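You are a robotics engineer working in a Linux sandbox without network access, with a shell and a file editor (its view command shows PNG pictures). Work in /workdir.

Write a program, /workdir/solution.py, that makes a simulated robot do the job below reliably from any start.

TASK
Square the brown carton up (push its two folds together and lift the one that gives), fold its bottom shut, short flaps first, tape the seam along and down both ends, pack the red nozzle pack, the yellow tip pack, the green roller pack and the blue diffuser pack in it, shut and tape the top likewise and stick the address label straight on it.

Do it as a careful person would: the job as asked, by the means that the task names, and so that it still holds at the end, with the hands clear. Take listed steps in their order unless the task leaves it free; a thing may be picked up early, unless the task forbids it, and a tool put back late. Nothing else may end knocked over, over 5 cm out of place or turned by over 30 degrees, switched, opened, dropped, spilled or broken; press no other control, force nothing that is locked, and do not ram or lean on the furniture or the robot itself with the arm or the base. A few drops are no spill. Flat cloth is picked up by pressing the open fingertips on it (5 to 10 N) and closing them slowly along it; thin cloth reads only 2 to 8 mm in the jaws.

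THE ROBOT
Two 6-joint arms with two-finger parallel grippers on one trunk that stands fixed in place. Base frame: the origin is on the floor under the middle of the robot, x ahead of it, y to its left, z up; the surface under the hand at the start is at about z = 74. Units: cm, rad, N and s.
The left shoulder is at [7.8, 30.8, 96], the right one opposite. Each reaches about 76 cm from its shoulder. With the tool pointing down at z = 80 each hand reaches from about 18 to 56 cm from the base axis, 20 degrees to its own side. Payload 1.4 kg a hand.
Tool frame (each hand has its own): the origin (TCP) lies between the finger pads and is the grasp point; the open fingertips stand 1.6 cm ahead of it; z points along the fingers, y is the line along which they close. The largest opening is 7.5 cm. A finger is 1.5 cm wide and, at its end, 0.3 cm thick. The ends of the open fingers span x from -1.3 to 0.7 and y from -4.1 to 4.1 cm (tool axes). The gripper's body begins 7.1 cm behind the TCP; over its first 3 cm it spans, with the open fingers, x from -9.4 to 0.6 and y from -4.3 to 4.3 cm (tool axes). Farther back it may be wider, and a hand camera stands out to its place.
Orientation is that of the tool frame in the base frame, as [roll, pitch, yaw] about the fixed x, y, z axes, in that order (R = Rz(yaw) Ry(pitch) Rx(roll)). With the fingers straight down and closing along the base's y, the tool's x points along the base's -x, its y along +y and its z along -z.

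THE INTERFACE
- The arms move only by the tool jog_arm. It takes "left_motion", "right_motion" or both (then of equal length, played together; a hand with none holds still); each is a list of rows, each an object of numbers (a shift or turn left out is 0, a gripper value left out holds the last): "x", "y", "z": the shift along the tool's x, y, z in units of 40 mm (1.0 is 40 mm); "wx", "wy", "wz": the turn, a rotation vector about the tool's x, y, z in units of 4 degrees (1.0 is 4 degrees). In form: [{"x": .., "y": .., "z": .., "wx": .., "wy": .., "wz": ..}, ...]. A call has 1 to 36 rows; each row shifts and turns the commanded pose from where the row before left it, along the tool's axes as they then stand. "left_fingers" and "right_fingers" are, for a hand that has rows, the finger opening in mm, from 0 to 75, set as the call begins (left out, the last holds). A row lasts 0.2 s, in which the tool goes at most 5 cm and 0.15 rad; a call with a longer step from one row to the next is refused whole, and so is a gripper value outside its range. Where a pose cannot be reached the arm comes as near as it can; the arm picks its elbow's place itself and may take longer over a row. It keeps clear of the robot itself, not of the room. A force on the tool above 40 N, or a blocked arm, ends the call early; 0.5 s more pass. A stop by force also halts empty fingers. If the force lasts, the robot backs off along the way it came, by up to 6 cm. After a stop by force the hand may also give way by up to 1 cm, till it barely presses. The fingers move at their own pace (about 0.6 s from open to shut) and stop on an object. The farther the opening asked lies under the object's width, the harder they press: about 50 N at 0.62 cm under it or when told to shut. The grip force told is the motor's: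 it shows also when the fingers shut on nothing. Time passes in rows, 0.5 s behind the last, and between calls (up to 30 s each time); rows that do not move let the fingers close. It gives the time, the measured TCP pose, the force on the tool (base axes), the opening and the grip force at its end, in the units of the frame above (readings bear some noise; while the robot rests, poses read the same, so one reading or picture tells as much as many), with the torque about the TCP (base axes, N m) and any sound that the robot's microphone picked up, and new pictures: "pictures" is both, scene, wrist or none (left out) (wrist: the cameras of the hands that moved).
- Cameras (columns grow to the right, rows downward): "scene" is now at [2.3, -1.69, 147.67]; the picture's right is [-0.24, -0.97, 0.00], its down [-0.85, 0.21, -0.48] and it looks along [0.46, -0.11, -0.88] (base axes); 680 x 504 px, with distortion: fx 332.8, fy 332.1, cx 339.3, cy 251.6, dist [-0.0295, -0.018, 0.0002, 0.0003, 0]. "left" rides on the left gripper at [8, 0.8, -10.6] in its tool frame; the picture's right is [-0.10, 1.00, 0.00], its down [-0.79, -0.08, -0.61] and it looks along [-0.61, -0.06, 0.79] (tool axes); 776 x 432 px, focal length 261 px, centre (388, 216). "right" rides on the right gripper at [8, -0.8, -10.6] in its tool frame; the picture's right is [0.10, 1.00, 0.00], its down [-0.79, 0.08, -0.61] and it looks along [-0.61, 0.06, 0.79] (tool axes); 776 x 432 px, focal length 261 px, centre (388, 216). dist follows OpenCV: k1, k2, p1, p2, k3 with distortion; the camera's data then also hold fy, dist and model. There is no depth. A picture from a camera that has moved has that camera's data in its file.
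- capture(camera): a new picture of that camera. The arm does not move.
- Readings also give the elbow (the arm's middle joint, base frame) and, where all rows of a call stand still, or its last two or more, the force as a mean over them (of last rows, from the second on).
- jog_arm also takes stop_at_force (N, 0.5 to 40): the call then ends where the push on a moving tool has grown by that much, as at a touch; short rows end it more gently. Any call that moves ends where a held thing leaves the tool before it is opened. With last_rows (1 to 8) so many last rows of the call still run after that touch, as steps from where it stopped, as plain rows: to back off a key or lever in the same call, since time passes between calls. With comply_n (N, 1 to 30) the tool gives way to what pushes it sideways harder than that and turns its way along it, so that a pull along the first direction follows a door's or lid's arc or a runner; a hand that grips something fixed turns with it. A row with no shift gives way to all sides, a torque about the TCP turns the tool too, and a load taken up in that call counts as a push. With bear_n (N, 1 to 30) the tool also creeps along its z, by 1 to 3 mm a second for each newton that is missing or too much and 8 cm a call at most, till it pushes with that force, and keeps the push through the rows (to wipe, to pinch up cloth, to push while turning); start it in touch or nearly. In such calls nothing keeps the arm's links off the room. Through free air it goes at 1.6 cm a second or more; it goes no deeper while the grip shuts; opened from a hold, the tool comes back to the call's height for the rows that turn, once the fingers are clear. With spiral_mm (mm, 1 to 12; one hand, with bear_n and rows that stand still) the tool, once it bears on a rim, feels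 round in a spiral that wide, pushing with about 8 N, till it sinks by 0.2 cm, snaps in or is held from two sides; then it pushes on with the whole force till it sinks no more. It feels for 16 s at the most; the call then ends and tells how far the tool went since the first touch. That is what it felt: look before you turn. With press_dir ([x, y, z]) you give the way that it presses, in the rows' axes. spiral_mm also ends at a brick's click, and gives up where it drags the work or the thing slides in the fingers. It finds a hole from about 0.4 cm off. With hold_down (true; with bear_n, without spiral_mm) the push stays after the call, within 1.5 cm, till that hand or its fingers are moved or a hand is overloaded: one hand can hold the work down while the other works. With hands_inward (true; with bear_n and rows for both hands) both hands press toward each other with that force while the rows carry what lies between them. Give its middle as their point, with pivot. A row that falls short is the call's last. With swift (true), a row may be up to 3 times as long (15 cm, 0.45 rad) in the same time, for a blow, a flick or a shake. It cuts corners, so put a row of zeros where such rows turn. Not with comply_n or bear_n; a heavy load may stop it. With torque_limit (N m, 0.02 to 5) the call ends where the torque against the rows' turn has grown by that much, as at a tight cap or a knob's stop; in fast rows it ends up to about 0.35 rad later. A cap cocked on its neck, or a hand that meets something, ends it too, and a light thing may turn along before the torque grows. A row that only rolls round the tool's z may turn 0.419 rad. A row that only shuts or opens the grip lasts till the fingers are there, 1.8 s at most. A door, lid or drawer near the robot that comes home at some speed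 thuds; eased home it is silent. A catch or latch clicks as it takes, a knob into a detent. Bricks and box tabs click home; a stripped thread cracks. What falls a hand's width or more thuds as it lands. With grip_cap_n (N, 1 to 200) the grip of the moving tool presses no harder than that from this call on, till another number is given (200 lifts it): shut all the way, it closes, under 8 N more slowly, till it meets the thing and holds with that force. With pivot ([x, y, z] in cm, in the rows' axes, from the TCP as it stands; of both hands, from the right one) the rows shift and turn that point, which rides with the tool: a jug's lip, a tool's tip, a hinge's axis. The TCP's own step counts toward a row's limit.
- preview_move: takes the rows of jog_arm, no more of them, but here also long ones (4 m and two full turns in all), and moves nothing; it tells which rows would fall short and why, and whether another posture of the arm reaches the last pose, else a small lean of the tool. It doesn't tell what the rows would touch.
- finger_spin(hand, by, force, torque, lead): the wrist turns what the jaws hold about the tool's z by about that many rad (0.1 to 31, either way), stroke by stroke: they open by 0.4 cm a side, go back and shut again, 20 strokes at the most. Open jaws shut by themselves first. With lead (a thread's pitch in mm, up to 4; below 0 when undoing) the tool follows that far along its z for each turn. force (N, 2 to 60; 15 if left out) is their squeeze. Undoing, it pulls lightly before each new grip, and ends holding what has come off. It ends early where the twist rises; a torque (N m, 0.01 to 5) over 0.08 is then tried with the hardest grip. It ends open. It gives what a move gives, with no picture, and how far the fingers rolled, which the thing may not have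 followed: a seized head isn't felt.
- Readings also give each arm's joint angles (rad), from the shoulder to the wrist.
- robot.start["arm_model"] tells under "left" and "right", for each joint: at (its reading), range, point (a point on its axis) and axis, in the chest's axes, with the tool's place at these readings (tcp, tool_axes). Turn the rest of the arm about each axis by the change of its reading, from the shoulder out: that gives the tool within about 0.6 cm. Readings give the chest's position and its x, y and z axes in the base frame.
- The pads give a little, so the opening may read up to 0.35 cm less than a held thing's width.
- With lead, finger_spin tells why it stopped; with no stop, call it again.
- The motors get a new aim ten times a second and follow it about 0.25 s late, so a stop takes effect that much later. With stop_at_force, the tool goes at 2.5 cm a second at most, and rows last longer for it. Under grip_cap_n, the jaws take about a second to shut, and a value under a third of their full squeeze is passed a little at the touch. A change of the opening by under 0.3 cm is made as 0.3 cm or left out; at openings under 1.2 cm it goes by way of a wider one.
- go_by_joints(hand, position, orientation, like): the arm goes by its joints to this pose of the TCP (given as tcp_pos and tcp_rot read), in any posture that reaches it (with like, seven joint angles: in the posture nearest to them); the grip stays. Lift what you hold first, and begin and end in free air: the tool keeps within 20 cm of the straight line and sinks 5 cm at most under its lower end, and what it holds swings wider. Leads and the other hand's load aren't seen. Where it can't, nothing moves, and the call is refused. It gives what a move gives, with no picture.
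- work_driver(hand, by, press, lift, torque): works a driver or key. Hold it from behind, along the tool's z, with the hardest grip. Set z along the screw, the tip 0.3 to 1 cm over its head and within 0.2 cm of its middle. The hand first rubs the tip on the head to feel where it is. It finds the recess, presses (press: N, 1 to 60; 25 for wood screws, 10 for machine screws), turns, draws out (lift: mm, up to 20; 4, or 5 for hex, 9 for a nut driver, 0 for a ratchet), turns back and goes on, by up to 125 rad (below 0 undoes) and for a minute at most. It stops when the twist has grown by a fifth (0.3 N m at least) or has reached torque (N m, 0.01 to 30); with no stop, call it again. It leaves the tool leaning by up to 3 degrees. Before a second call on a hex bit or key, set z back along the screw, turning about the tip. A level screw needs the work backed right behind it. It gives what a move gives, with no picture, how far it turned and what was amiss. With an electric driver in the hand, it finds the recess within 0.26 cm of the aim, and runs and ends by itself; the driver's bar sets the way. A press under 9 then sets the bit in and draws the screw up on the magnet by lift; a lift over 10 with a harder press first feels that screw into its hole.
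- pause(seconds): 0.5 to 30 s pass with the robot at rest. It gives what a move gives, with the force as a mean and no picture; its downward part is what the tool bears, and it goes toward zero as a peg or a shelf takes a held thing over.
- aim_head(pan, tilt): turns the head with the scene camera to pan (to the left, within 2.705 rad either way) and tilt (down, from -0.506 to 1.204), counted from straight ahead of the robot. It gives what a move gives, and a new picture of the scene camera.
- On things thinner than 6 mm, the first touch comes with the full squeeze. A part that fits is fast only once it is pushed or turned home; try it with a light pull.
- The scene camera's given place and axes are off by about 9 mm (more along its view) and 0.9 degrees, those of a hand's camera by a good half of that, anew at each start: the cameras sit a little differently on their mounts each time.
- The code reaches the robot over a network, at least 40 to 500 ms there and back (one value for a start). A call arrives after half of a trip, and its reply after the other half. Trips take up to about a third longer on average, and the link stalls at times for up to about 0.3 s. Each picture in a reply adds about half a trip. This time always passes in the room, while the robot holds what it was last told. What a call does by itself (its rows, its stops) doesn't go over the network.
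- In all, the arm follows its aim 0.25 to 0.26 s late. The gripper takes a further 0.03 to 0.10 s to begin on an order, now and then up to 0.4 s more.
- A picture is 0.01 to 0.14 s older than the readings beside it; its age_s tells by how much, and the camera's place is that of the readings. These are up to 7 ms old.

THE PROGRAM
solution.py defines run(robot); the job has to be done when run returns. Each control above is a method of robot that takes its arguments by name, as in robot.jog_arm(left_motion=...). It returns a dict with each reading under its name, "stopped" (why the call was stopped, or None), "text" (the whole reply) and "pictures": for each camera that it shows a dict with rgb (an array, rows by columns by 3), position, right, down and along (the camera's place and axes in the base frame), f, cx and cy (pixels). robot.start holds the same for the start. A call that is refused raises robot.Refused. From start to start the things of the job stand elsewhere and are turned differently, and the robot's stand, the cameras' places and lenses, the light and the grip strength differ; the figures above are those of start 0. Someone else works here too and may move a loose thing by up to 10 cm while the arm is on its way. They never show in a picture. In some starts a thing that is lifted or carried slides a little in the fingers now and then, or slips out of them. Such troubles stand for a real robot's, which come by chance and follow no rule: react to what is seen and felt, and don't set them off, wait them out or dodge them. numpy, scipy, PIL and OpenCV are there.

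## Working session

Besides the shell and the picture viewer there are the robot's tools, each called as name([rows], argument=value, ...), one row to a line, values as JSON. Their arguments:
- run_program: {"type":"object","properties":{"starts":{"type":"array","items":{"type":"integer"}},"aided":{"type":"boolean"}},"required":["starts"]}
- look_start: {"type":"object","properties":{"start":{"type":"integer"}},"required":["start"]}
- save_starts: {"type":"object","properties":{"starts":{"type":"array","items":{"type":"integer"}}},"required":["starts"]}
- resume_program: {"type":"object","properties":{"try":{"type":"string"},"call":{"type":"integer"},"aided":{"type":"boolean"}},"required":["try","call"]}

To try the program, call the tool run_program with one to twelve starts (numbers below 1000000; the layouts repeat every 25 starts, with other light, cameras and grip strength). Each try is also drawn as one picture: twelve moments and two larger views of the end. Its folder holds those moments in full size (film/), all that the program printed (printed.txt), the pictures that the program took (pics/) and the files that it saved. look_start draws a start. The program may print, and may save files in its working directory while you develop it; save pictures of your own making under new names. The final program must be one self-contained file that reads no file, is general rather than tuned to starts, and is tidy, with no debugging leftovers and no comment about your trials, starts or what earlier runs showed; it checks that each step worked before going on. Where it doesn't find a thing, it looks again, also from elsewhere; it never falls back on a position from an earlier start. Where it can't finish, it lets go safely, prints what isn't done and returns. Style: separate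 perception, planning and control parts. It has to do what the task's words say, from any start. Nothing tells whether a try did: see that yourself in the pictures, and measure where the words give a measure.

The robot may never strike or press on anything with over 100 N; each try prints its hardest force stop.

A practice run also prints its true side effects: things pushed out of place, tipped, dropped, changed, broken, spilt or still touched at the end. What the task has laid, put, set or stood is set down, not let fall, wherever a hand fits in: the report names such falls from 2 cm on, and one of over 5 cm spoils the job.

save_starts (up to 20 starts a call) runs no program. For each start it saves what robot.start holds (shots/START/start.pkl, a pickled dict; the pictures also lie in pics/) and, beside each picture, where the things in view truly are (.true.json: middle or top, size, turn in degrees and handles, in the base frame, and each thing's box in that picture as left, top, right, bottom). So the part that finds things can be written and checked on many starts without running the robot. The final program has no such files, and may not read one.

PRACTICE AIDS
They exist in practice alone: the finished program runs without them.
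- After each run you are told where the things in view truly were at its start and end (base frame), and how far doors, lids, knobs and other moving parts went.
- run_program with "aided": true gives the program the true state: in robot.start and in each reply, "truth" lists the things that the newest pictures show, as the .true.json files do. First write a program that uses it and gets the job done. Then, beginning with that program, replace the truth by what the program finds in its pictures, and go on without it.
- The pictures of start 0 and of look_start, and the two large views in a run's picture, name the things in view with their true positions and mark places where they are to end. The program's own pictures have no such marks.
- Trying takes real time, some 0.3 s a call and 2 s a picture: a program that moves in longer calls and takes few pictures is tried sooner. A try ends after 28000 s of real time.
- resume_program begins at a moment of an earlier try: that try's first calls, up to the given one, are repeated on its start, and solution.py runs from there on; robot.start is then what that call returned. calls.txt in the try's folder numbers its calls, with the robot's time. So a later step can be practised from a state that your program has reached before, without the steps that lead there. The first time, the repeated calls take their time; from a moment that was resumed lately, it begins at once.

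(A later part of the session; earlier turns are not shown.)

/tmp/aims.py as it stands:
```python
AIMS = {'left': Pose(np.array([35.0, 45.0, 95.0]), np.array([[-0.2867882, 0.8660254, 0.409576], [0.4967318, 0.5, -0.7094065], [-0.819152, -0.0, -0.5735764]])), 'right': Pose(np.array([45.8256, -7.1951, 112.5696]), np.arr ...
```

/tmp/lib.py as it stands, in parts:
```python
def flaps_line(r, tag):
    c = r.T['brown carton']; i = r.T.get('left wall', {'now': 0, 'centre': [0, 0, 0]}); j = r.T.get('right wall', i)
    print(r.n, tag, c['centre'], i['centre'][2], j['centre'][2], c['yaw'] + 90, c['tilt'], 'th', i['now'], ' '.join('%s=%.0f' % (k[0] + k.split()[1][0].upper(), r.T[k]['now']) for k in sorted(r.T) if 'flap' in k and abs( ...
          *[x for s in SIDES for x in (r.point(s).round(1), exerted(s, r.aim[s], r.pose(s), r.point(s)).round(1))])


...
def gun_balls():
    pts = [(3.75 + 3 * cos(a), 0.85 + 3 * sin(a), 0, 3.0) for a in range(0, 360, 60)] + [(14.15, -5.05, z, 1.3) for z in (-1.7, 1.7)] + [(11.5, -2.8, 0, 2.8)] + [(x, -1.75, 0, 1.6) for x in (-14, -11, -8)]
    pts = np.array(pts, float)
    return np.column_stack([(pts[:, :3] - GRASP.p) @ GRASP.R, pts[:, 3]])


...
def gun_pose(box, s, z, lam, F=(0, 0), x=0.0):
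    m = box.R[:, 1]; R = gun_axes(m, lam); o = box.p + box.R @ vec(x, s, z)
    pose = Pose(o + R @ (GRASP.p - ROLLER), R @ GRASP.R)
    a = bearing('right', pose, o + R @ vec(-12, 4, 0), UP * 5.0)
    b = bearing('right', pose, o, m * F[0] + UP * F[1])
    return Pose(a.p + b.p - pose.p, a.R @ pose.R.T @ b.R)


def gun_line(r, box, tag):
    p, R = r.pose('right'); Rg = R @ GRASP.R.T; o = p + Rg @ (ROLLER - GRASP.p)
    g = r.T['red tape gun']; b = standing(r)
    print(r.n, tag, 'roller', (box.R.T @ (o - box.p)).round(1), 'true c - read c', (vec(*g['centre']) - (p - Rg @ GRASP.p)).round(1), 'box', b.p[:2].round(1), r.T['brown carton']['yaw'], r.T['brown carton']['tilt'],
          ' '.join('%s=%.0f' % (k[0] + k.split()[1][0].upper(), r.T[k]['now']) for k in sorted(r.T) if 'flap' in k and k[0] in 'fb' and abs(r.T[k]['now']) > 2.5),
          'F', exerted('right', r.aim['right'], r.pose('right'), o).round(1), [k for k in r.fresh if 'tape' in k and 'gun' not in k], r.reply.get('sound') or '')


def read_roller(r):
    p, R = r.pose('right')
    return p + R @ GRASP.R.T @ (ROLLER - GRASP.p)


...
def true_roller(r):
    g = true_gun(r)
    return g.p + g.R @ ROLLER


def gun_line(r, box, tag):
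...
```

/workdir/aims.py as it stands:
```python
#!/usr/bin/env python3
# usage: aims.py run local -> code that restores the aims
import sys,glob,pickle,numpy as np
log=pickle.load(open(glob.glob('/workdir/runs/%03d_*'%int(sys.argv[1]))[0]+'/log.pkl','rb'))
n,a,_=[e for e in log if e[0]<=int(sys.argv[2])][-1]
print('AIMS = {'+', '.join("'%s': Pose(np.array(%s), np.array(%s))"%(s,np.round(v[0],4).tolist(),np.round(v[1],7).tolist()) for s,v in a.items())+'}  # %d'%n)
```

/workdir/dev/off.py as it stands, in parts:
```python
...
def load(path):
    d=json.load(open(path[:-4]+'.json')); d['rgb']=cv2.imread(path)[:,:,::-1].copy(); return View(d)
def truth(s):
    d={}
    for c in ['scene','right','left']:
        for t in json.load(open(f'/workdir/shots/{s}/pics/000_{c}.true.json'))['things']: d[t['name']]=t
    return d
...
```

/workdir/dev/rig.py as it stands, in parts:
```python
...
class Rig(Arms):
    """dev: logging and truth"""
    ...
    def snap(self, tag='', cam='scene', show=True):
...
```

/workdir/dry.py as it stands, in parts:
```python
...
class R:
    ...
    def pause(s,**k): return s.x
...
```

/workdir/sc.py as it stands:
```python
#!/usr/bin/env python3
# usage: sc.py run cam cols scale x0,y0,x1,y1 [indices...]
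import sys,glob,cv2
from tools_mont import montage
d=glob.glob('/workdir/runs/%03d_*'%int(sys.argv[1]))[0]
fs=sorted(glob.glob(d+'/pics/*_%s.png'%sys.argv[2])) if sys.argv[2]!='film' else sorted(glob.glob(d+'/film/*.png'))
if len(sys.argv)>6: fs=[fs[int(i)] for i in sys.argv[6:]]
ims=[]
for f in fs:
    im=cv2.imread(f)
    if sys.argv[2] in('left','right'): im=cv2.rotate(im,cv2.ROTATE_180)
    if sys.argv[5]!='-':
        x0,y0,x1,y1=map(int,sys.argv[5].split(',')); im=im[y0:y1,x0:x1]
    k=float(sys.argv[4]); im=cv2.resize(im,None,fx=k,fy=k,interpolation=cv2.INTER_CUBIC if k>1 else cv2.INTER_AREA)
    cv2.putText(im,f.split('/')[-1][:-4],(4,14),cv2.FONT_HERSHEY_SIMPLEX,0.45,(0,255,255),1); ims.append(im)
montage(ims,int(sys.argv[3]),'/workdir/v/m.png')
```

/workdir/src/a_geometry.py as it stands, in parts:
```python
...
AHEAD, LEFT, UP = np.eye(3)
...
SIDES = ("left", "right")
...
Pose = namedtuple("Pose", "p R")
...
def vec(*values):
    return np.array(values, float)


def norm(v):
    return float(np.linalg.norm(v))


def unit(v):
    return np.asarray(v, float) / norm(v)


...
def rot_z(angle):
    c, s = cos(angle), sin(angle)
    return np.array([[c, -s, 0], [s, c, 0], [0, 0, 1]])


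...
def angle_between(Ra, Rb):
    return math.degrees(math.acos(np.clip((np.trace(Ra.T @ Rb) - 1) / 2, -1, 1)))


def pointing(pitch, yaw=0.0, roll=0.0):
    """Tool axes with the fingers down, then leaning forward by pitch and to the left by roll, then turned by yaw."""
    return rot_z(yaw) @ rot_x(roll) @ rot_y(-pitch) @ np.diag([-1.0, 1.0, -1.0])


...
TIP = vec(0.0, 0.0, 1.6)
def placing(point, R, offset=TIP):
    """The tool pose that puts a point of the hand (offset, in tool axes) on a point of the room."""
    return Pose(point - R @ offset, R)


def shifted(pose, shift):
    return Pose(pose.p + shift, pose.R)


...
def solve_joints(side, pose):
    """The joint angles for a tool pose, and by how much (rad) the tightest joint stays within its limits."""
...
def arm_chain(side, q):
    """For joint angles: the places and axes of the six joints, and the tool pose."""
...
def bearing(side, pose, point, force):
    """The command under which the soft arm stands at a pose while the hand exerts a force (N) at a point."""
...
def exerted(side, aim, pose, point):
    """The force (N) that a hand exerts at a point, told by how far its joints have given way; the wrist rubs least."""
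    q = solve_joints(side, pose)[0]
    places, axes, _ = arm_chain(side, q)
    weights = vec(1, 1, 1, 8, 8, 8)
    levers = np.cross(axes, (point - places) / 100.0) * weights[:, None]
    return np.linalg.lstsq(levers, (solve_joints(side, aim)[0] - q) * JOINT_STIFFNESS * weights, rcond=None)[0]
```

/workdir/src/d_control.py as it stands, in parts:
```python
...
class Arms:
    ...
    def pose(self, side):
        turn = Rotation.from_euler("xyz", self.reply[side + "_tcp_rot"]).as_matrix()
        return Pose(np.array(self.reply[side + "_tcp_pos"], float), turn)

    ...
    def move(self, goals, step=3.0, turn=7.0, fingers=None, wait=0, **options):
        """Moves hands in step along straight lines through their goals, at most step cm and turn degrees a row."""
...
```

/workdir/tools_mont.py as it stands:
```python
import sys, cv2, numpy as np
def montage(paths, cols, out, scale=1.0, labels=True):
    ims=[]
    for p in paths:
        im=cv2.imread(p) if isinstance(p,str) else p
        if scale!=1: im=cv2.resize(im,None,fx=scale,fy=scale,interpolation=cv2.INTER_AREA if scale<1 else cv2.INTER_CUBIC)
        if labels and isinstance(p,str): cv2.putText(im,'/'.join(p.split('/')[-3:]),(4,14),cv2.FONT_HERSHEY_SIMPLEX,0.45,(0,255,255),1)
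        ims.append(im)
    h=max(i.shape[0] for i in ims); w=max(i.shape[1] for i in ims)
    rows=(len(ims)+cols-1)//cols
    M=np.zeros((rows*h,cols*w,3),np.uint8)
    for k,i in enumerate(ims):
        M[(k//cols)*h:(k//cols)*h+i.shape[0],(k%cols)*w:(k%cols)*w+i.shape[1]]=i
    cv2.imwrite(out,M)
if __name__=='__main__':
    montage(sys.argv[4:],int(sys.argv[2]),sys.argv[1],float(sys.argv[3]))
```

```bash
cd /workdir && cat > /tmp/a.py <<'E'
import pickle,glob,numpy as np
exec(open('src/a_geometry.py').read()); exec(open('src/c_planning.py').read())
np.set_printoptions(precision=2,suppress=True,linewidth=200)
log=pickle.load(open('runs/064_start5/log.pkl','rb'))
T=pickle.load(open('runs/064_start5/truth.pkl','rb'))
for n,t in T:
    if n<55: continue
    g=[x for x in t if x['name']=='red tape gun']
    x=[e for e in log if e[0]<=n][-1][2]
    if g:
        g=g[0]; c=np.array(g['centre']); h=np.array(g['handles'][0]); e=c+(h-c)/norm(h-c)*15.4
        q=np.array(x['left_joint angles'])[[0,1,3,4,5,6]]
        pl,ax,_=arm_chain('left',q)
        d=e-pl[2]
        print(n,c,h,'end',e,'elbow',pl[2],x['left_elbow'],'lateral',d@ax[1],'along upper',d@unit(pl[2]-pl[1]),'under',d@np.cross(ax[1],unit(pl[2]-pl[1])))
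E
python3 /tmp/a.py; ./sc.py 64 scene 2 2.0 80,90,400,400 -17 -7 -4 -1
```

```text
55 [ 38.4  -3.4 107.2] [ 32.6   1.  113.3] end [ 29.     3.73 117.09] elbow [ 17.76  36.9  119.72] [17.78, 36.88, 119.71] lateral -34.28893747387803 along upper -5.492016570469679 under -5.220688153273311
56 [ 32.    1.7 104.6] [ 24.8   7.  107.9] end [ 20.37  10.26 109.93] elbow [ 17.78  36.91 119.71] [17.78, 36.88, 119.71] lateral -24.287244627208647 along upper -13.745395658989517 under -5.794042783494186
57 [ 32.    1.7 104.6] [ 24.8   7.1 107.9] end [ 20.43  10.38 109.9 ] elbow [ 17.78  36.91 119.71] [17.78, 36.88, 119.71] lateral -24.22624211917601 along upper -13.722765299689756 under -5.677451906243282
58 [ 32.    1.8 104.6] [ 24.8   7.1 107.9] end [ 20.37  10.36 109.93] elbow [ 25.5   17.78 112.01] [25.49, 17.79, 112.02] lateral -9.010980130187667 along upper -1.588001609188235 under 1.4064181283394437
59 [ 32.    1.7 104.5] [ 24.8   7.  107.6] end [ 20.28  10.33 109.55] elbow [ 25.19  18.05 112.53] [25.21, 18.09, 112.5] lateral -9.15562949612883 along upper -1.9332738218534353 under 2.2804785555284233
60 [ 31.1   2.1 104.3] [ 24.    7.6 107.2] end [ 19.51  11.07 109.03] elbow [ 25.15  18.02 112.55] [25.1, 17.99, 112.5] lateral -8.882662501260176 along upper -3.0597429115852477 under 2.0599251743148344
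61 [ 31.1   2.1 104.3] [ 24.    7.6 107.2] end [ 19.51  11.07 109.03] elbow [ 25.15  18.02 112.55] [25.1, 17.99, 112.5] lateral -8.882662501260176 along upper -3.0597429115852477 under 2.0599251743148344
62 [ 31.1   2.1 104.3] [ 24.    7.6 107.2] end [ 19.51  11.07 109.03] elbow [ 25.15  18.02 112.55] [25.1, 17.99, 112.5] lateral -8.882662501260176 along upper -3.0597429115852477 under 2.0599251743148344
63 [ 30.5   2.6 104.2] [ 23.4   8.2 107. ] end [ 18.95  11.71 108.76] elbow [ 25.15  18.02 112.55] [25.1, 17.99, 112.5] lateral -8.643471208041577 along upper -3.86943495218215 under 1.7647079673986112
64 [ 30.5   2.7 104.2] [ 23.4   8.2 107. ] end [ 18.88  11.7  108.78] elbow [ 25.15  18.02 112.55] [25.1, 17.99, 112.5] lateral -8.68748599761946 along upper -3.8965354621956876 under 1.7064075137587777
65 [ 30.2   3.  104.1] [ 23.    8.5 107. ] end [ 18.54  11.9  108.79] elbow [ 25.15  18.02 112.55] [25.1, 17.99, 112.5] lateral -8.694427256114183 along upper -4.1922600025165675 under 1.4547825498197162
66 [ 30.2   3.  104.1] [ 23.    8.5 106.9] end [ 18.51  11.93 108.65] elbow [ 25.15  18.02 112.55] [25.1, 17.99, 112.5] lateral -8.690102216734129 along upper -4.320685290080225 under 1.54086273544759
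67 [ 29.6   3.3 104.1] [ 22.3   8.9 106.9] end [ 17.91  12.27 108.58] elbow [ 25.15  18.02 112.55] [25.1, 17.99, 112.5] lateral -8.722246754399498 along upper -4.893836051919764 under 1.1616930014281934
68 [ 29.6   3.3 104.1] [ 22.3   8.9 106.9] end [ 17.91  12.27 108.58] elbow [ 25.15  18.02 112.55] [25.1, 17.99, 112.5] lateral -8.722246754399498 along upper -4.893836051919764 under 1.1616930014281934
69 [ 29.4   3.5 104.1] [ 22.2   9.1 106.8] end [ 17.74  12.57 108.47] elbow [ 25.15  18.02 112.55] [25.1, 17.99, 112.5] lateral -8.557481553098864 along upper -5.197899358904851 under 1.0618678059910673
70 [ 29.4   3.5 104.1] [ 22.2   9.1 106.8] end [ 17.74  12.57 108.47] elbow [ 25.15  18.02 112.55] [25.1, 17.99, 112.5] lateral -8.557481553098864 along upper -5.197899358904851 under 1.0618678059910673
71 [ 28.8   3.9 104. ] [ 21.6   9.5 106.7] end [ 17.14  12.97 108.37] elbow [ 25.15  18.02 112.55] [25.1, 17.99, 112.5] lateral -8.53657041011555 along upper -5.822458234011445 under 0.6883856302119371
72 [ 28.8   3.9 104. ] [ 21.6   9.5 106.7] end [ 17.14  12.97 108.37] elbow [ 25.15  18.02 112.55] [25.1, 17.99, 112.5] lateral -8.53657041011555 along upper -5.822458234011445 under 0.6883856302119371
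73 [ 28.5   4.3 104. ] [ 21.3   9.9 106.7] end [ 16.84  13.37 108.37] elbow [ 25.15  18.02 112.55] [25.1, 17.99, 112.5] lateral -8.356557663924837 along upper -6.186111357638926 under 0.3962352975322463
74 [ 28.5   4.3 104. ] [ 21.3   9.9 106.7] end [ 16.84  13.37 108.37] elbow [ 25.15  18.02 112.55] [25.1, 17.99, 112.5] lateral -8.356557663924837 along upper -6.186111357638926 under 0.3962352975322463
75 [ 28.1   4.5 104. ] [ 20.8  10.1 106.7] end [ 16.38  13.49 108.34] elbow [ 25.15  18.02 112.55] [25.1, 17.99, 112.58] lateral -8.496221651996404 along upper -6.570326106841917 under 0.13195548862232362
76 [ 28.1   4.5 104. ] [ 20.8  10.1 106.7] end [ 16.38  13.49 108.34] elbow [ 25.15  18.02 112.55] [25.1, 17.99, 112.58] lateral -8.496221651996404 along upper -6.570326106841917 under 0.13195548862232362
77 [ 26.9   5.8 101.5] [ 19.8  11.1 105. ] end [ 15.42  14.37 107.16] elbow [ 25.15  18.02 112.55] [25.1, 17.99, 112.58] lateral -8.260997860086828 along upper -8.299679603682844 under 0.25420600459328224
78 [ 26.8   5.8 101.4] [ 19.8  11.1 105. ] end [ 15.44  14.4  107.24] elbow [ 25.15  18.02 112.55] [25.1, 17.99, 112.58] lateral -8.223401171041045 along upper -8.24892706077924 under 0.18692954065358736
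79 [ 29.8   2.8 102.6] [ 22.7   8.8 104.6] end [ 18.3   12.52 105.84] elbow [ 25.15  18.02 112.55] [25.1, 17.99, 112.58] lateral -8.30300067682663 along upper -6.458283334349754 under 3.4252102644685203
80 [ 29.8   2.8 102.6] [ 22.7   8.8 104.6] end [ 18.3   12.52 105.84] elbow [ 25.15  18.02 112.55] [25.1, 17.99, 112.58] lateral -8.30300067682663 along upper -6.458283334349754 under 3.4252102644685203
81 [ 29.8   2.8 102.6] [ 22.7   8.8 104.6] end [ 18.3   12.52 105.84] elbow [ 25.15  18.02 112.55] [25.1, 17.99, 112.58] lateral -8.30300067682663 along upper -6.458283334349754 under 3.4252102644685203
82 [ 29.9   2.7 102.4] [ 22.7   8.7 104.4] end [ 18.33  12.34 105.61] elbow [ 25.15  18.02 112.55] [25.1, 17.99, 112.58] lateral -8.4366946449203 along upper -6.507367230984169 under 3.674800189207953
83 [ 29.9   2.7 102.4] [ 22.7   8.7 104.4] end [ 18.33  12.34 105.61] elbow [ 25.15  18.02 112.55] [25.1, 17.99, 112.58] lateral -8.4366946449203 along upper -6.507367230984169 under 3.674800189207953
84 [30.5  2.5 98.3] [ 23.4   8.6 100.2] end [ 19.05  12.34 101.36] elbow [ 25.13  18.04 112.6 ] [25.1, 17.99, 112.58] lateral -8.059048190624658 along upper -8.70392309320486 under 7.409702676850842
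85 [30.5  2.5 98.3] [ 23.4   8.6 100.2] end [ 19.05  12.34 101.36] elbow [ 25.13  18.04 112.6 ] [25.1, 17.99, 112.58] lateral -8.059048190624658 along upper -8.70392309320486 under 7.409702676850842
86 [30.5  2.5 98.3] [ 23.4   8.6 100.2] end [ 19.05  12.34 101.36] elbow [ 25.13  18.04 112.6 ] [25.1, 17.99, 112.58] lateral -8.059048190624658 along upper -8.70392309320486 under 7.409702676850842
87 [32.4  1.6 98.3] [ 25.6   7.3 101.9] end [ 21.46  10.77 104.09] elbow [ 25.13  18.04 112.6 ] [25.1, 17.99, 112.58] lateral -8.109615590295153 along upper -4.753845568704343 under 7.093271663807103
88 [32.4  1.6 98.2] [ 25.6   7.3 101.9] end [ 21.51  10.73 104.13] elbow [ 25.13  18.04 112.6 ] [25.1, 17.99, 112.58] lateral -8.117418639364812 along upper -4.6869088149794935 under 7.099370753278661
89 [33.9  0.6 99.4] [ 27.8   5.6 104.7] end [ 24.01   8.7  107.99] elbow [ 25.13  18.04 112.6 ] [25.1, 17.99, 112.58] lateral -8.506894097922116 along upper 0.22947116643289006 under 6.103190041106276
90 [33.9  0.6 99.4] [ 27.8   5.6 104.7] end [ 24.01   8.7  107.99] elbow [ 25.13  18.04 112.6 ] [25.1, 17.99, 112.58] lateral -8.506894097922116 along upper 0.22947116643289006 under 6.103190041106276
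91 [33.9  0.6 99.4] [ 27.8   5.6 104.7] end [ 24.01   8.7  107.99] elbow [ 25.13  18.04 112.6 ] [25.1, 17.99, 112.58] lateral -8.506894097922116 along upper 0.22947116643289006 under 6.103190041106276
92 [ 36.   -0.2 100.3] [ 30.6   4.1 106.8] end [ 27.23   6.78 110.86] elbow [ 25.13  18.04 112.6 ] [25.1, 17.99, 112.58] lateral -8.428715867264646 along upper 4.943764425929702 under 6.221092595062416
93 [ 36.   -0.2 100.3] [ 30.6   4.1 106.8] end [ 27.23   6.78 110.86] elbow [ 25.13  18.04 112.6 ] [25.1, 17.99, 112.58] lateral -8.428715867264646 along upper 4.943764425929702 under 6.221092595062416
94 [ 36.   -0.2 100.3] [ 30.6   4.1 106.8] end [ 27.23   6.78 110.86] elbow [ 25.13  18.04 112.6 ] [25.1, 17.99, 112.58] lateral -8.428715867264646 along upper 4.943764425929702 under 6.221092595062416
95 [ 31.3   3.7 100.1] [ 26.1   7.4 107.1] end [ 22.85   9.72 111.48] elbow [ 25.13  18.04 112.6 ] [25.1, 17.99, 112.58] lateral -8.26827095838448 along upper 1.2326615632918678 under 2.427185352050505
96 [ 31.3   3.7 100.1] [ 26.1   7.4 107.1] end [ 22.85   9.72 111.48] elbow [ 25.13  18.04 112.6 ] [25.1, 17.99, 112.58] lateral -8.26827095838448 along upper 1.2326615632918678 under 2.427185352050505
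97 [ 31.3   3.7 100.1] [ 26.1   7.4 107.1] end [ 22.85   9.72 111.48] elbow [ 25.13  18.04 112.6 ] [25.1, 17.99, 112.58] lateral -8.26827095838448 along upper 1.2326615632918678 under 2.427185352050505
98 [ 30.7   2.8 101.2] [ 25.7   7.2 108.1] end [ 22.67   9.87 112.28] elbow [ 25.15  18.08 112.6 ] [25.1, 18.08, 112.62] lateral -8.28331969593306 along upper 1.5443662406631875 under 1.6508159653950285
99 [ 30.7   2.8 101.2] [ 25.7   7.2 108.1] end [ 22.67   9.87 112.28] elbow [ 25.15  18.08 112.6 ] [25.1, 18.08, 112.62] lateral -8.28331969593306 along upper 1.5443662406631875 under 1.6508159653950285
100 [ 30.7   2.8 101.2] [ 25.7   7.2 108.1] end [ 22.67   9.87 112.28] elbow [ 25.15  18.08 112.6 ] [25.1, 18.08, 112.62] lateral -8.28331969593306 along upper 1.5443662406631875 under 1.6508159653950285
```

View /workdir/v/m.png

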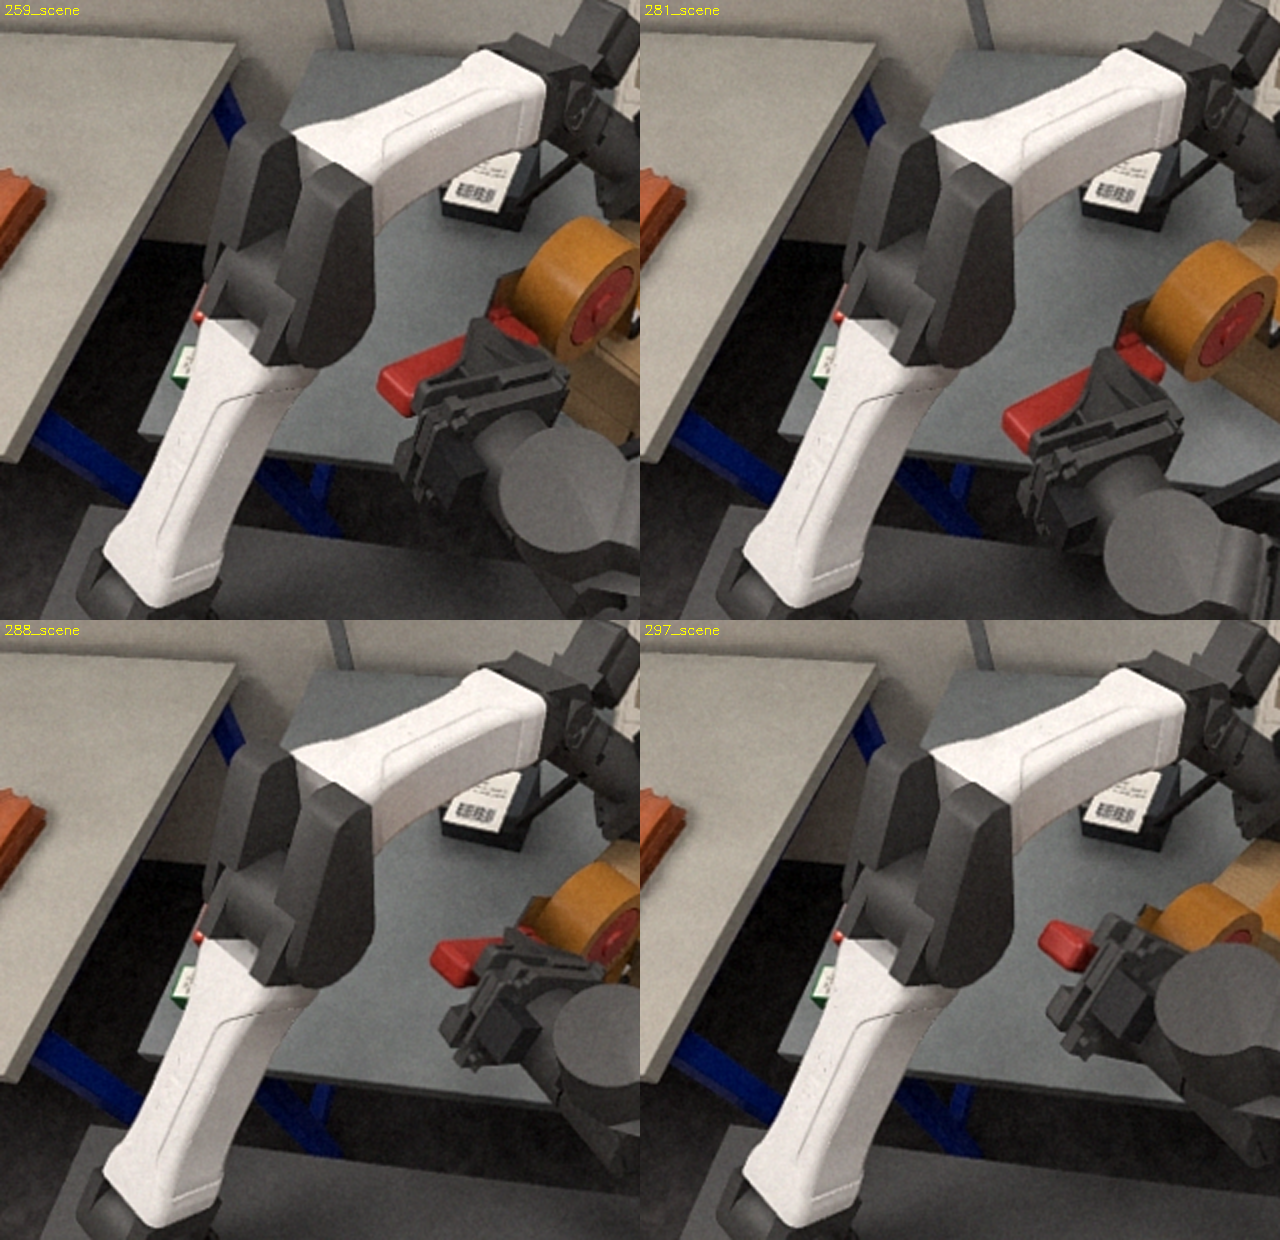

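```bash
cd /workdir && cat > /tmp/a.py <<'E'
import pickle,glob,numpy as np
exec(open('src/a_geometry.py').read()); exec(open('src/c_planning.py').read())
np.set_printoptions(precision=2,suppress=True,linewidth=200)
rows=[]
for f in sorted(glob.glob('runs/0[3-6]*/log.pkl')):
    try: log=pickle.load(open(f,'rb'))
    except Exception as e: continue
    for n,a,x in log:
        if x.get('stopped'):
            print(f[5:8],n,x['stopped']); continue
        for s in SIDES:
            P=Pose(np.array(x[s+'_tcp_pos']),Rotation.from_euler('xyz',x[s+'_tcp_rot']).as_matrix())
            A=Pose(*a[s]) if len(a[s])==2 and np.shape(a[s][1])==(3,3) else None
            if A is None: continue
            rows.append((round(norm(A.p-P.p),1),round(angle_between(A.R,P.R)),f[5:8],n,s,np.degrees(solve_joints(s,A)[0]-solve_joints(s,P)[0]).round(0).tolist(), exerted(s,A,P,P.p+P.R@TIP).round(0).tolist()))
rows.sort(reverse=True)
seen=set()
for r in rows:
    if (r[2],r[4]) in seen: continue
    seen.add((r[2],r[4])); print(r)
    if len(seen)>12: break
box=Pose(vec(45.7,-8.4,74),rot_z(54)); pt=box.p+box.R@vec(3,-5,17.85); pose=placing(pt,pointing(50,-85))
for F in (10,14,20):
    b=bearing('left',pose,pt,-UP*F); print(F,b.p-pose.p,angle_between(b.R,pose.R),np.degrees(solve_joints('left',b)[0]-solve_joints('left',pose)[0]))
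E
python3 /tmp/a.py
```

```text
064 59 stopped in row 23 (left hand): the arm was blocked (hand on something outside); the commanded pose is now the measured one
(13.9, 26, '054', 47, 'left', [0.0, 8.0, 5.0, 12.0, 1.0, 1.0], [0.0, -3.0, -22.0])
(13.5, 25, '059', 26, 'left', [-0.0, 8.0, 5.0, 12.0, 0.0, 0.0], [2.0, -2.0, -23.0])
(13.4, 25, '064', 48, 'left', [-0.0, 8.0, 5.0, 11.0, -2.0, 0.0], [2.0, -3.0, -23.0])
(13.3, 25, '061', 26, 'left', [-0.0, 8.0, 5.0, 12.0, -1.0, 0.0], [2.0, -2.0, -23.0])
(13.3, 25, '060', 52, 'left', [0.0, 8.0, 5.0, 12.0, -1.0, 1.0], [1.0, -2.0, -22.0])
(10.3, 21, '053', 23, 'left', [-0.0, 7.0, 5.0, 8.0, 5.0, 1.0], [-0.0, -2.0, -21.0])
(10.0, 19, '050', 63, 'left', [-0.0, 7.0, 5.0, 7.0, 6.0, 0.0], [1.0, -2.0, -22.0])
(9.4, 21, '047', 33, 'right', [0.0, 3.0, 4.0, 13.0, 1.0, 2.0], [-5.0, -2.0, -9.0])
(9.3, 16, '046', 38, 'right', [1.0, 4.0, 4.0, 8.0, -1.0, 0.0], [1.0, 2.0, -10.0])
(9.0, 20, '041', 24, 'right', [2.0, 3.0, 4.0, 11.0, -3.0, 3.0], [-6.0, 4.0, -9.0])
(8.4, 16, '045', 16, 'left', [-1.0, 5.0, 3.0, 7.0, 1.0, 1.0], [1.0, -6.0, -15.0])
(8.1, 17, '042', 22, 'right', [-0.0, 4.0, 4.0, 9.0, 1.0, -0.0], [-4.0, 1.0, -9.0])
(7.7, 17, '049', 14, 'right', [1.0, 2.0, 3.0, 11.0, 0.0, 2.0], [-5.0, -2.0, -6.0])
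10 [-2.43  2.81 -6.77] 13.641883335965263 [-0.    4.1   2.59  6.31  4.14  0.  ]
14 [-3.64  4.1  -9.19] 19.094995478216052 [0.   5.74 3.63 8.83 5.8  0.  ]
20 [ -5.67   6.17 -12.46] 27.267476587361198 [ 0.    8.19  5.19 12.62  8.29  0.  ]
```

```bash
cd /workdir && (./aims.py 64 56; cat <<'E'
def run(robot):
    r = Rig(robot); r.aim.update(AIMS); r.load['right'] = gun_balls(); top = 17.85
    r.pause(0.5); r.snap(show=False)
    box = Pose(vec(45.7, -8.4, 74), rot_z(54))
    pt = box.p + box.R @ vec(3.5, -1, top); pose = placing(pt, pointing(48, -85))
    r.move({'left': Pose(vec(50, 10, 100), pointing(50, -80))}, step=4)
    r.move({'left': shifted(pose, UP * 2.5)}, step=3)
    for F in (7, 15):
        r.move({'left': [bearing('left', pose, pt, -UP * F)]}, step=1.0); flaps_line(r, 'hold')
    fix = box.R.T @ (read_roller(r) - true_roller(r)) if 'dry' not in r.reply else vec(0, 0, 0); drift = vec(0, 0, 0)
    true = lambda: box.R.T @ (true_roller(r) - box.p)
    def go(s, z, lam, F=(0, 0), step=0.6, learn=(0, 0, 0)):
        r.move({'right': gun_pose(box, s + fix[1] + drift[1], z + fix[2] + drift[2], lam, F, fix[0] + drift[0])}, step=step, turn=4); r.snap(show=False)
        gun_line(r, box, '%.1f %.1f %d %s' % (s, z, lam, F))
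        if 'dry' not in r.reply:
            drift[:] += learn * (vec(0, s, z) - true())
            fix[:] = box.R.T @ (read_roller(r) - true_roller(r))
    go(11, top + 1.2, 52, (0, -6), learn=vec(.5, 0, 0))
    for k in range(8):
        go(12 + 0.5 * k, top + 1.2, 52, (0, -5))
        if true()[2] < top + 0.3: break
    z = true()[2] if 'dry' not in r.reply else top - 2
    go(12.55, z, 52, (-5, 0))
    go(12.55, top - 4, 52, (-5, 0), learn=vec(.5, 0, 0))
    go(12.55, top - 6.5, 52, (-5, 0))
    for lam in (45, 38, 31, 24, 17):
        go(12.55, top - 6.5, lam, (-4, 0))
    go(15, top - 6.5, 17)
    go(19, top - 6.5, 17)
    go(22, top - 2, 17, step=1.5)
    r.move({'left': [r.pose('left'), shifted(r.pose('left'), vec(0, 3, 5))]}, step=1.2)
    r.move({'right': gun_pose(box, 16, top + 6, 0, x=-14)}, step=2); r.snap(show=False)
E
) > dev/e25.py; cat dev/s_fold.py dev/s_clamp.py dev/s_tape.py > /tmp/lib.py; ./mk.sh /tmp/lib.py dev/e25.py; ./dry.py 5 64 56 2>&1 | tail -30 | cut -c1-200
```

```text
5 hold [40.9, -14.4, 86.6] 86.6 86.6 54.0 90 th 91.5 bB=90 fB=90 lB=90 rB=90 [46.9 -3.8 87.4] [-0.5 -0.  -0.2] [ 28.7   6.9 106. ] [-4.  -1.6  1.4]
6 hold [40.9, -14.4, 86.6] 86.6 86.6 54.0 90 th 91.5 bB=90 fB=90 lB=90 rB=90 [44.5 -1.1 82.8] [-0.6 -0.   0. ] [ 28.7   6.9 106. ] [-4.  -1.6  1.4]
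8 11.0 19.1 52 (0, -6) true [-0.1  7.4 19. ] off [ 0.7 -3.1  0.6] lam 59 roll 1 yaw -1 box [45.7 -8.4] -36.0 90 bB=90 fB=90 F [-0.3  0.3 -4.3]  
10 12.0 19.1 52 (0, -5) true [ 0.   7.4 19. ] off [ 0.4 -4.  -0.1] lam 59 roll -0 yaw -1 box [45.7 -8.4] -36.0 90 bB=90 fB=90 F [-0.4  0.4 -4.3]  
12 12.5 19.1 52 (0, -5) true [ 0.   7.4 19. ] off [ 0.3 -4.5 -0.1] lam 59 roll -0 yaw -1 box [45.7 -8.4] -36.0 90 bB=90 fB=90 F [-0.4  0.4 -4.3]  
14 13.0 19.1 52 (0, -5) true [ 0.   7.4 19. ] off [ 0.3 -5.  -0.1] lam 59 roll -0 yaw -1 box [45.7 -8.4] -36.0 90 bB=90 fB=90 F [-0.4  0.4 -4.3]  
16 13.5 19.1 52 (0, -5) true [ 0.   7.4 19. ] off [ 0.3 -5.5 -0.1] lam 59 roll -0 yaw -1 box [45.7 -8.4] -36.0 90 bB=90 fB=90 F [-0.4  0.4 -4.3]  
18 14.0 19.1 52 (0, -5) true [ 0.   7.4 19. ] off [ 0.2 -6.  -0.1] lam 59 roll -0 yaw -1 box [45.7 -8.4] -36.0 90 bB=90 fB=90 F [-0.5  0.4 -4.2]  
20 14.5 19.1 52 (0, -5) true [ 0.   7.4 19. ] off [ 0.2 -6.5 -0.1] lam 59 roll -0 yaw -1 box [45.7 -8.4] -36.0 90 bB=90 fB=90 F [-0.5  0.4 -4.2]  
22 15.0 19.1 52 (0, -5) true [ 0.   7.4 19. ] off [ 0.2 -7.  -0. ] lam 59 roll -0 yaw -1 box [45.7 -8.4] -36.0 90 bB=90 fB=90 F [-0.5  0.4 -4.2]  
24 15.5 19.1 52 (0, -5) true [ 0.   7.4 19. ] off [ 0.2 -7.6 -0. ] lam 59 roll -0 yaw -1 box [45.7 -8.4] -36.0 90 bB=90 fB=90 F [-0.6  0.4 -4.2]  
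26 12.6 15.9 52 (-5, 0) true [ 0.4  7.4 19. ] off [ 2.5  0.5 -1.7] lam 59 roll -3 yaw -2 box [45.7 -8.4] -36.0 90 bB=90 fB=90 F [-0.8  1.2 -4.2]  
28 12.6 13.9 52 (-5, 0) true [ 0.4  7.4 19. ] off [2.5 0.6 0.4] lam 59 roll -3 yaw -2 box [45.7 -8.4] -36.0 90 bB=90 fB=90 F [-1.   1.5 -4. ]  
30 12.6 11.4 52 (-5, 0) true [ 0.4  7.4 19. ] off [2.6 0.7 3. ] lam 59 roll -3 yaw -2 box [45.7 -8.4] -36.0 90 bB=90 fB=90 F [-1.3  1.9 -3.7]  
32 12.6 11.4 45 (-4, 0) true [ 0.6  7.4 19. ] off [1.4 0.2 3. ] lam 59 roll -4 yaw -2 box [45.7 -8.4] -36.0 90 bB=90 fB=90 F [-1.   1.4 -3.7]  
34 12.6 11.4 38 (-4, 0) true [ 0.8  7.4 19. ] off [0.8 0.5 2.5] lam 59 roll -6 yaw -3 box [45.7 -8.4] -36.0 90 bB=90 fB=90 F [-0.4  0.7 -4. ]  
36 12.6 11.4 31 (-4, 0) true [ 1.   7.5 19. ] off [0.1 0.9 2. ] lam 59 roll -7 yaw -3 box [45.7 -8.4] -36.0 90 bB=90 fB=90 F [ 0.6 -0.1 -4.7]  
38 12.6 11.4 24 (-4, 0) true [ 1.2  7.6 19. ] off [-0.7  1.4  1.4] lam 58 roll -8 yaw -4 box [45.7 -8.4] -36.0 90 bB=90 fB=90 F [ 1.9 -0.8 -5.6]  
40 12.6 11.4 17 (-4, 0) true [ 1.3  7.7 18.9] off [-1.5  2.1  0.9] lam 58 roll -9 yaw -4 box [45.7 -8.4] -36.0 90 bB=90 fB=90 F [ 3.4 -1.3 -6.6]  
42 15.0 11.4 17 (0, 0) true [ 1.   8.  18.6] off [-2.6 -5.   1.9] lam 56 roll -6 yaw -3 box [45.7 -8.4] -36.0 90 bB=90 fB=90 F [ 3.4 -0.7 -6.9]  
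44 19.0 11.4 17 (0, 0) true [ 0.9  8.1 18.5] off [-2.5 -9.4  2.4] lam 56 roll -6 yaw -3 box [45.7 -8.4] -36.0 90 bB=90 fB=90 F [ 2.1 -0.4 -6. ]  
46 22.0 15.9 17 (0, 0) true [ 0.9  8.1 18.5] off [ -2.3 -12.8  -1.8] lam 56 roll -6 yaw -3 box [45.7 -8.4] -36.0 90 bB=90 fB=90 F [ 0.9 -0.1 -5.2]  
```

resume_program(try="064_start5", call=212, aided=true)

```text
start 5: the program ran to its end; ended at 440 s after 39 calls; force stops 0; side effects: pk gun is still touched; picture: runs/065_start5/film.png
truly, at the start (base frame, cm): brown carton middle [43.0, -13.4, 74.2], turned -96.0 degrees; red nozzle pack middle [39.0, 21.1, 75.5], turned -96.0 degrees; brown carton inside top [38.5, -13.0, 81.8], turned -96.0 degrees; yellow tip pack middle [34.0, 10.4, 75.4], turned -117.0 degrees; green roller pack middle [51.1, 8.7, 75.6], turned 92.0 degrees; blue diffuser pack middle [47.7, 25.8, 75.5], turned -115.0 degrees; address label middle [67.2, 13.6, 81.5], turned -99.0 degrees; brown carton left bottom flap middle [34.9, -9.1, 74.8], turned to 0.0 degrees (shut 90.0, open 0.0); brown carton front bottom flap middle [34.1, -12.5, 74.2], turned to 0.0 degrees (shut 90.0, open 0.0); brown carton left wall middle [43.3, -9.9, 74.8], turned to 2.0 degrees (shut 90.0, open 0.0); brown carton back bottom flap middle [32.7, -27.5, 75.1], turned to 0.0 degrees (shut 90.0, open 0.0); brown carton back wall middle [41.5, -28.3, 75.1], turned to 178.0 degrees (shut 90.0, open 0.0); brown carton left top flap middle [51.8, -10.7, 74.8], turned to 0.0 degrees (shut 90.0, open 0.0); brown carton front top flap middle [51.8, -14.3, 74.2], turned to 0.0 degrees (shut 90.0, open 0.0); brown carton back top flap middle [50.4, -29.2, 75.1], turned to 0.0 degrees (shut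 90.0, open 0.0); red tape gun middle [56.8, -42.5, 76.9], turned 15.0 degrees
truly, at the end (base frame, cm): brown carton middle [41.9, -15.1, 86.6], turned -34.0 degrees; brown carton inside top [46.3, -8.7, 91.1], turned -34.0 degrees; yellow tip pack middle [56.4, 34.1, 75.4], turned -1.0 degrees; address label middle [67.2, 13.6, 81.5], turned -99.0 degrees; brown carton back bottom flap middle [48.1, -5.3, 91.7], turned to 90.3 degrees (shut 90.0, open 0.0); red tape gun middle [29.3, -12.9, 113.9], turned 29.0 degrees; brown carton left bottom flap middle [40.1, -4.4, 91.3], turned to 90.0 degrees (shut 90.0, open 0.0); brown carton back wall middle [50.3, -2.2, 86.6], turned to 88.5 degrees (shut 90.0, open 0.0); brown carton front bottom flap middle [44.1, -11.9, 91.7], turned to 90.2 degrees (shut 90.0, open 0.0); brown carton left wall middle [36.9, -2.3, 86.6], turned to 91.5 degrees (shut 90.0, open 0.0); brown carton left top flap middle [36.9, -2.3, 78.2], turned to -0.0 degrees (shut 90.0, open 0.0); brown carton front top flap middle [41.9, -15.1, 77.8], turned to -0.1 degrees (shut 90.0, open 0.0); label feeder middle [69.8, 13.2, 77.7], turned -99.0 degrees
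truly, parts that move: brown carton left bottom flap turns from 90 (shut) to 0 (open) degrees: 0 at the start, 0 to 90.4 on the way, 90 at the end; brown carton front bottom flap turns from 90 (shut) to 0 (open) degrees: 0 at the start, 0 to 90.3 on the way, 90.2 at the end; brown carton left wall turns from 90 (shut) to 0 (open) degrees: 2 at the start, 2 to 92 on the way, 91.5 at the end; brown carton back bottom flap turns from 90 (shut) to 0 (open) degrees: 0 at the start, 0 to 90.3 on the way, 90.3 at the end; brown carton back wall turns from 90 (shut) to 0 (open) degrees: 178 at the start, 88 to 178 on the way, 88.5 at the end; brown carton left top flap turns from 90 (shut) to 0 (open) degrees: 0 at the start, 0 to 0 on the way, -0 at the end; brown carton front top flap turns from 90 (shut) to 0 (open) degrees: 0 at the start, -0.9 to 1.8 on the way, -0.1 at the end; brown carton back top flap turns from 90 (shut) to 0 (open) degrees: 0 at the start, -1 to 2.1 on the way, 1.3 at the end
.4]
6 hold [40.9, -14.4, 86.6] 86.6 86.6 54.0 90 th 91.5 bB=90 fB=90 lB=90 rB=90 [49.3 -6.  92.3] [ -0.5  -0.8 -15.4] [ 28.7   6.9 106. ] [-3.9 -1.6  1.4]
8 11.0 19.1 52 (0, -6) true [-0.6 10.3 18.9] off [ 0.5 -1.4  1. ] lam 57 roll 0 yaw -0 box [45.7 -8.4] -36.0 90 bB=90 fB=90 F [-1.5  1.8 -4.3]  
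10 12.0 19.1 52 (0, -5) true [-0.4 10.9 19. ] off [ 0.5 -1.5  1.1] lam 58 roll 0 yaw -1 box [45.7 -8.4] -36.0 90 bB=90 fB=90 F [-1.   1.5 -3.6]  
12 12.5 19.1 52 (0, -5) true [ 0.1 12.7 18.3] off [ 0.8 -1.   0.7] lam 56 roll -0 yaw 1 box [45.7 -8.4] -36.0 90 bB=90 fB=90 F [-0.4  0.4 -3.6]  
14 13.0 19.1 52 (0, -5) true [-0.6 13.2 16.8] off [ 0.9 -1.3  0.9] lam 54 roll 2 yaw 1 box [45.7 -8.4] -36.0 90 bB=90 fB=90 F [-1.1  0.7  0. ]  
16 12.6 16.8 52 (-5, 0) true [ 0.2 12.2 17.4] off [ 0.7 -0.7  0.8] lam 57 roll -1 yaw 1 box [46.3 -9. ] -34.0 90 bB=90 fB=90 F [-1.6 -3.1  0.8]  
18 12.6 13.9 52 (-5, 0) true [ 0.9 12.3 14.8] off [ 0.8 -0.7  0.9] lam 56 roll -2 yaw 2 box [46.3 -9. ] -34.0 90 bB=90 fB=90 F [-1.5 -3.8  0.4]  
20 12.6 11.4 52 (-5, 0) true [ 0.6 12.3 12.3] off [ 0.8 -0.8  0.9] lam 56 roll -2 yaw 2 box [46.3 -9. ] -34.0 90 bB=90 fB=90 F [-2.3 -3.2  0.9]  
22 12.6 11.4 45 (-4, 0) true [ 0.4 12.3 11.7] off [ 0.8 -0.8  0.6] lam 49 roll -2 yaw 2 box [46.3 -9. ] -34.0 90 bB=90 fB=90 F [-2.  -2.7  0.9]  
24 12.6 11.4 38 (-4, 0) true [ 0.4 12.3 11.7] off [ 0.6 -1.   0.5] lam 42 roll -2 yaw 1 box [46.3 -9. ] -34.0 90 bB=90 fB=90 F [-3.3 -2.2  2.3]  
26 12.6 11.4 31 (-4, 0) true [ 0.8 12.6 11.9] off [ 0.7 -0.9  0.1] lam 35 roll -3 yaw 2 box [46.4 -8.8] -34.0 90 bB=90 fB=90 F [-2.1 -3.1  1.2]  
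28 12.6 11.4 24 (-4, 0) true [ 1.5 12.8 12.9] off [ 0.7 -1.   0.1] lam 28 roll -4 yaw 1 box [46.5 -8.8] -34.0 90 bB=90 fB=90 F [-1.1 -4.1 -0.6]  
30 12.6 11.4 17 (-4, 0) true [ 2.5 13.1 13.6] off [ 0.8 -0.8 -0.1] lam 20 roll -6 yaw 2 box [46.5 -8.8] -34.0 90 bB=90 fB=90 F [-1.6 -4.6 -0.9]  
32 15.0 11.4 17 (0, 0) true [ 0.6 14.1 12.2] off [ 0.5 -1.5 -0.2] lam 21 roll -3 yaw 0 box [46.4 -8.9] -34.0 90 bB=90 fB=90 F [-1.4 -0.2  0.5]  
34 19.0 11.4 17 (0, 0) true [ 0.6 18.9 11.8] off [ 0.4 -1.5 -0.4] lam 21 roll -2 yaw 0 box [46.4 -8.9] -34.0 90 bB=90 fB=90 F [-1.4 -0.1  0.9]  
#35 NOT WHOLE None ['right hand out of reach, approached as far as the arm can: row 4 (row 4: the arm would meet the other arm; short by 1.0 cm and 0.0 rad)']
36 22.0 15.9 17 (0, 0) true [ 0.7 21.4 15.5] off [ 0.4 -1.4 -0.4] lam 21 roll -2 yaw -0 box [46.4 -8.9] -34.0 90 bB=90 fB=90 F [ 0.1 -0.1 -5. ]
```

```bash
cd /workdir && ./sc.py 65 scene 3 1.9 220,150,440,360 3 4 5 7 8 10 11 12 13 14 -2 -1
```

```text
(no output)
```

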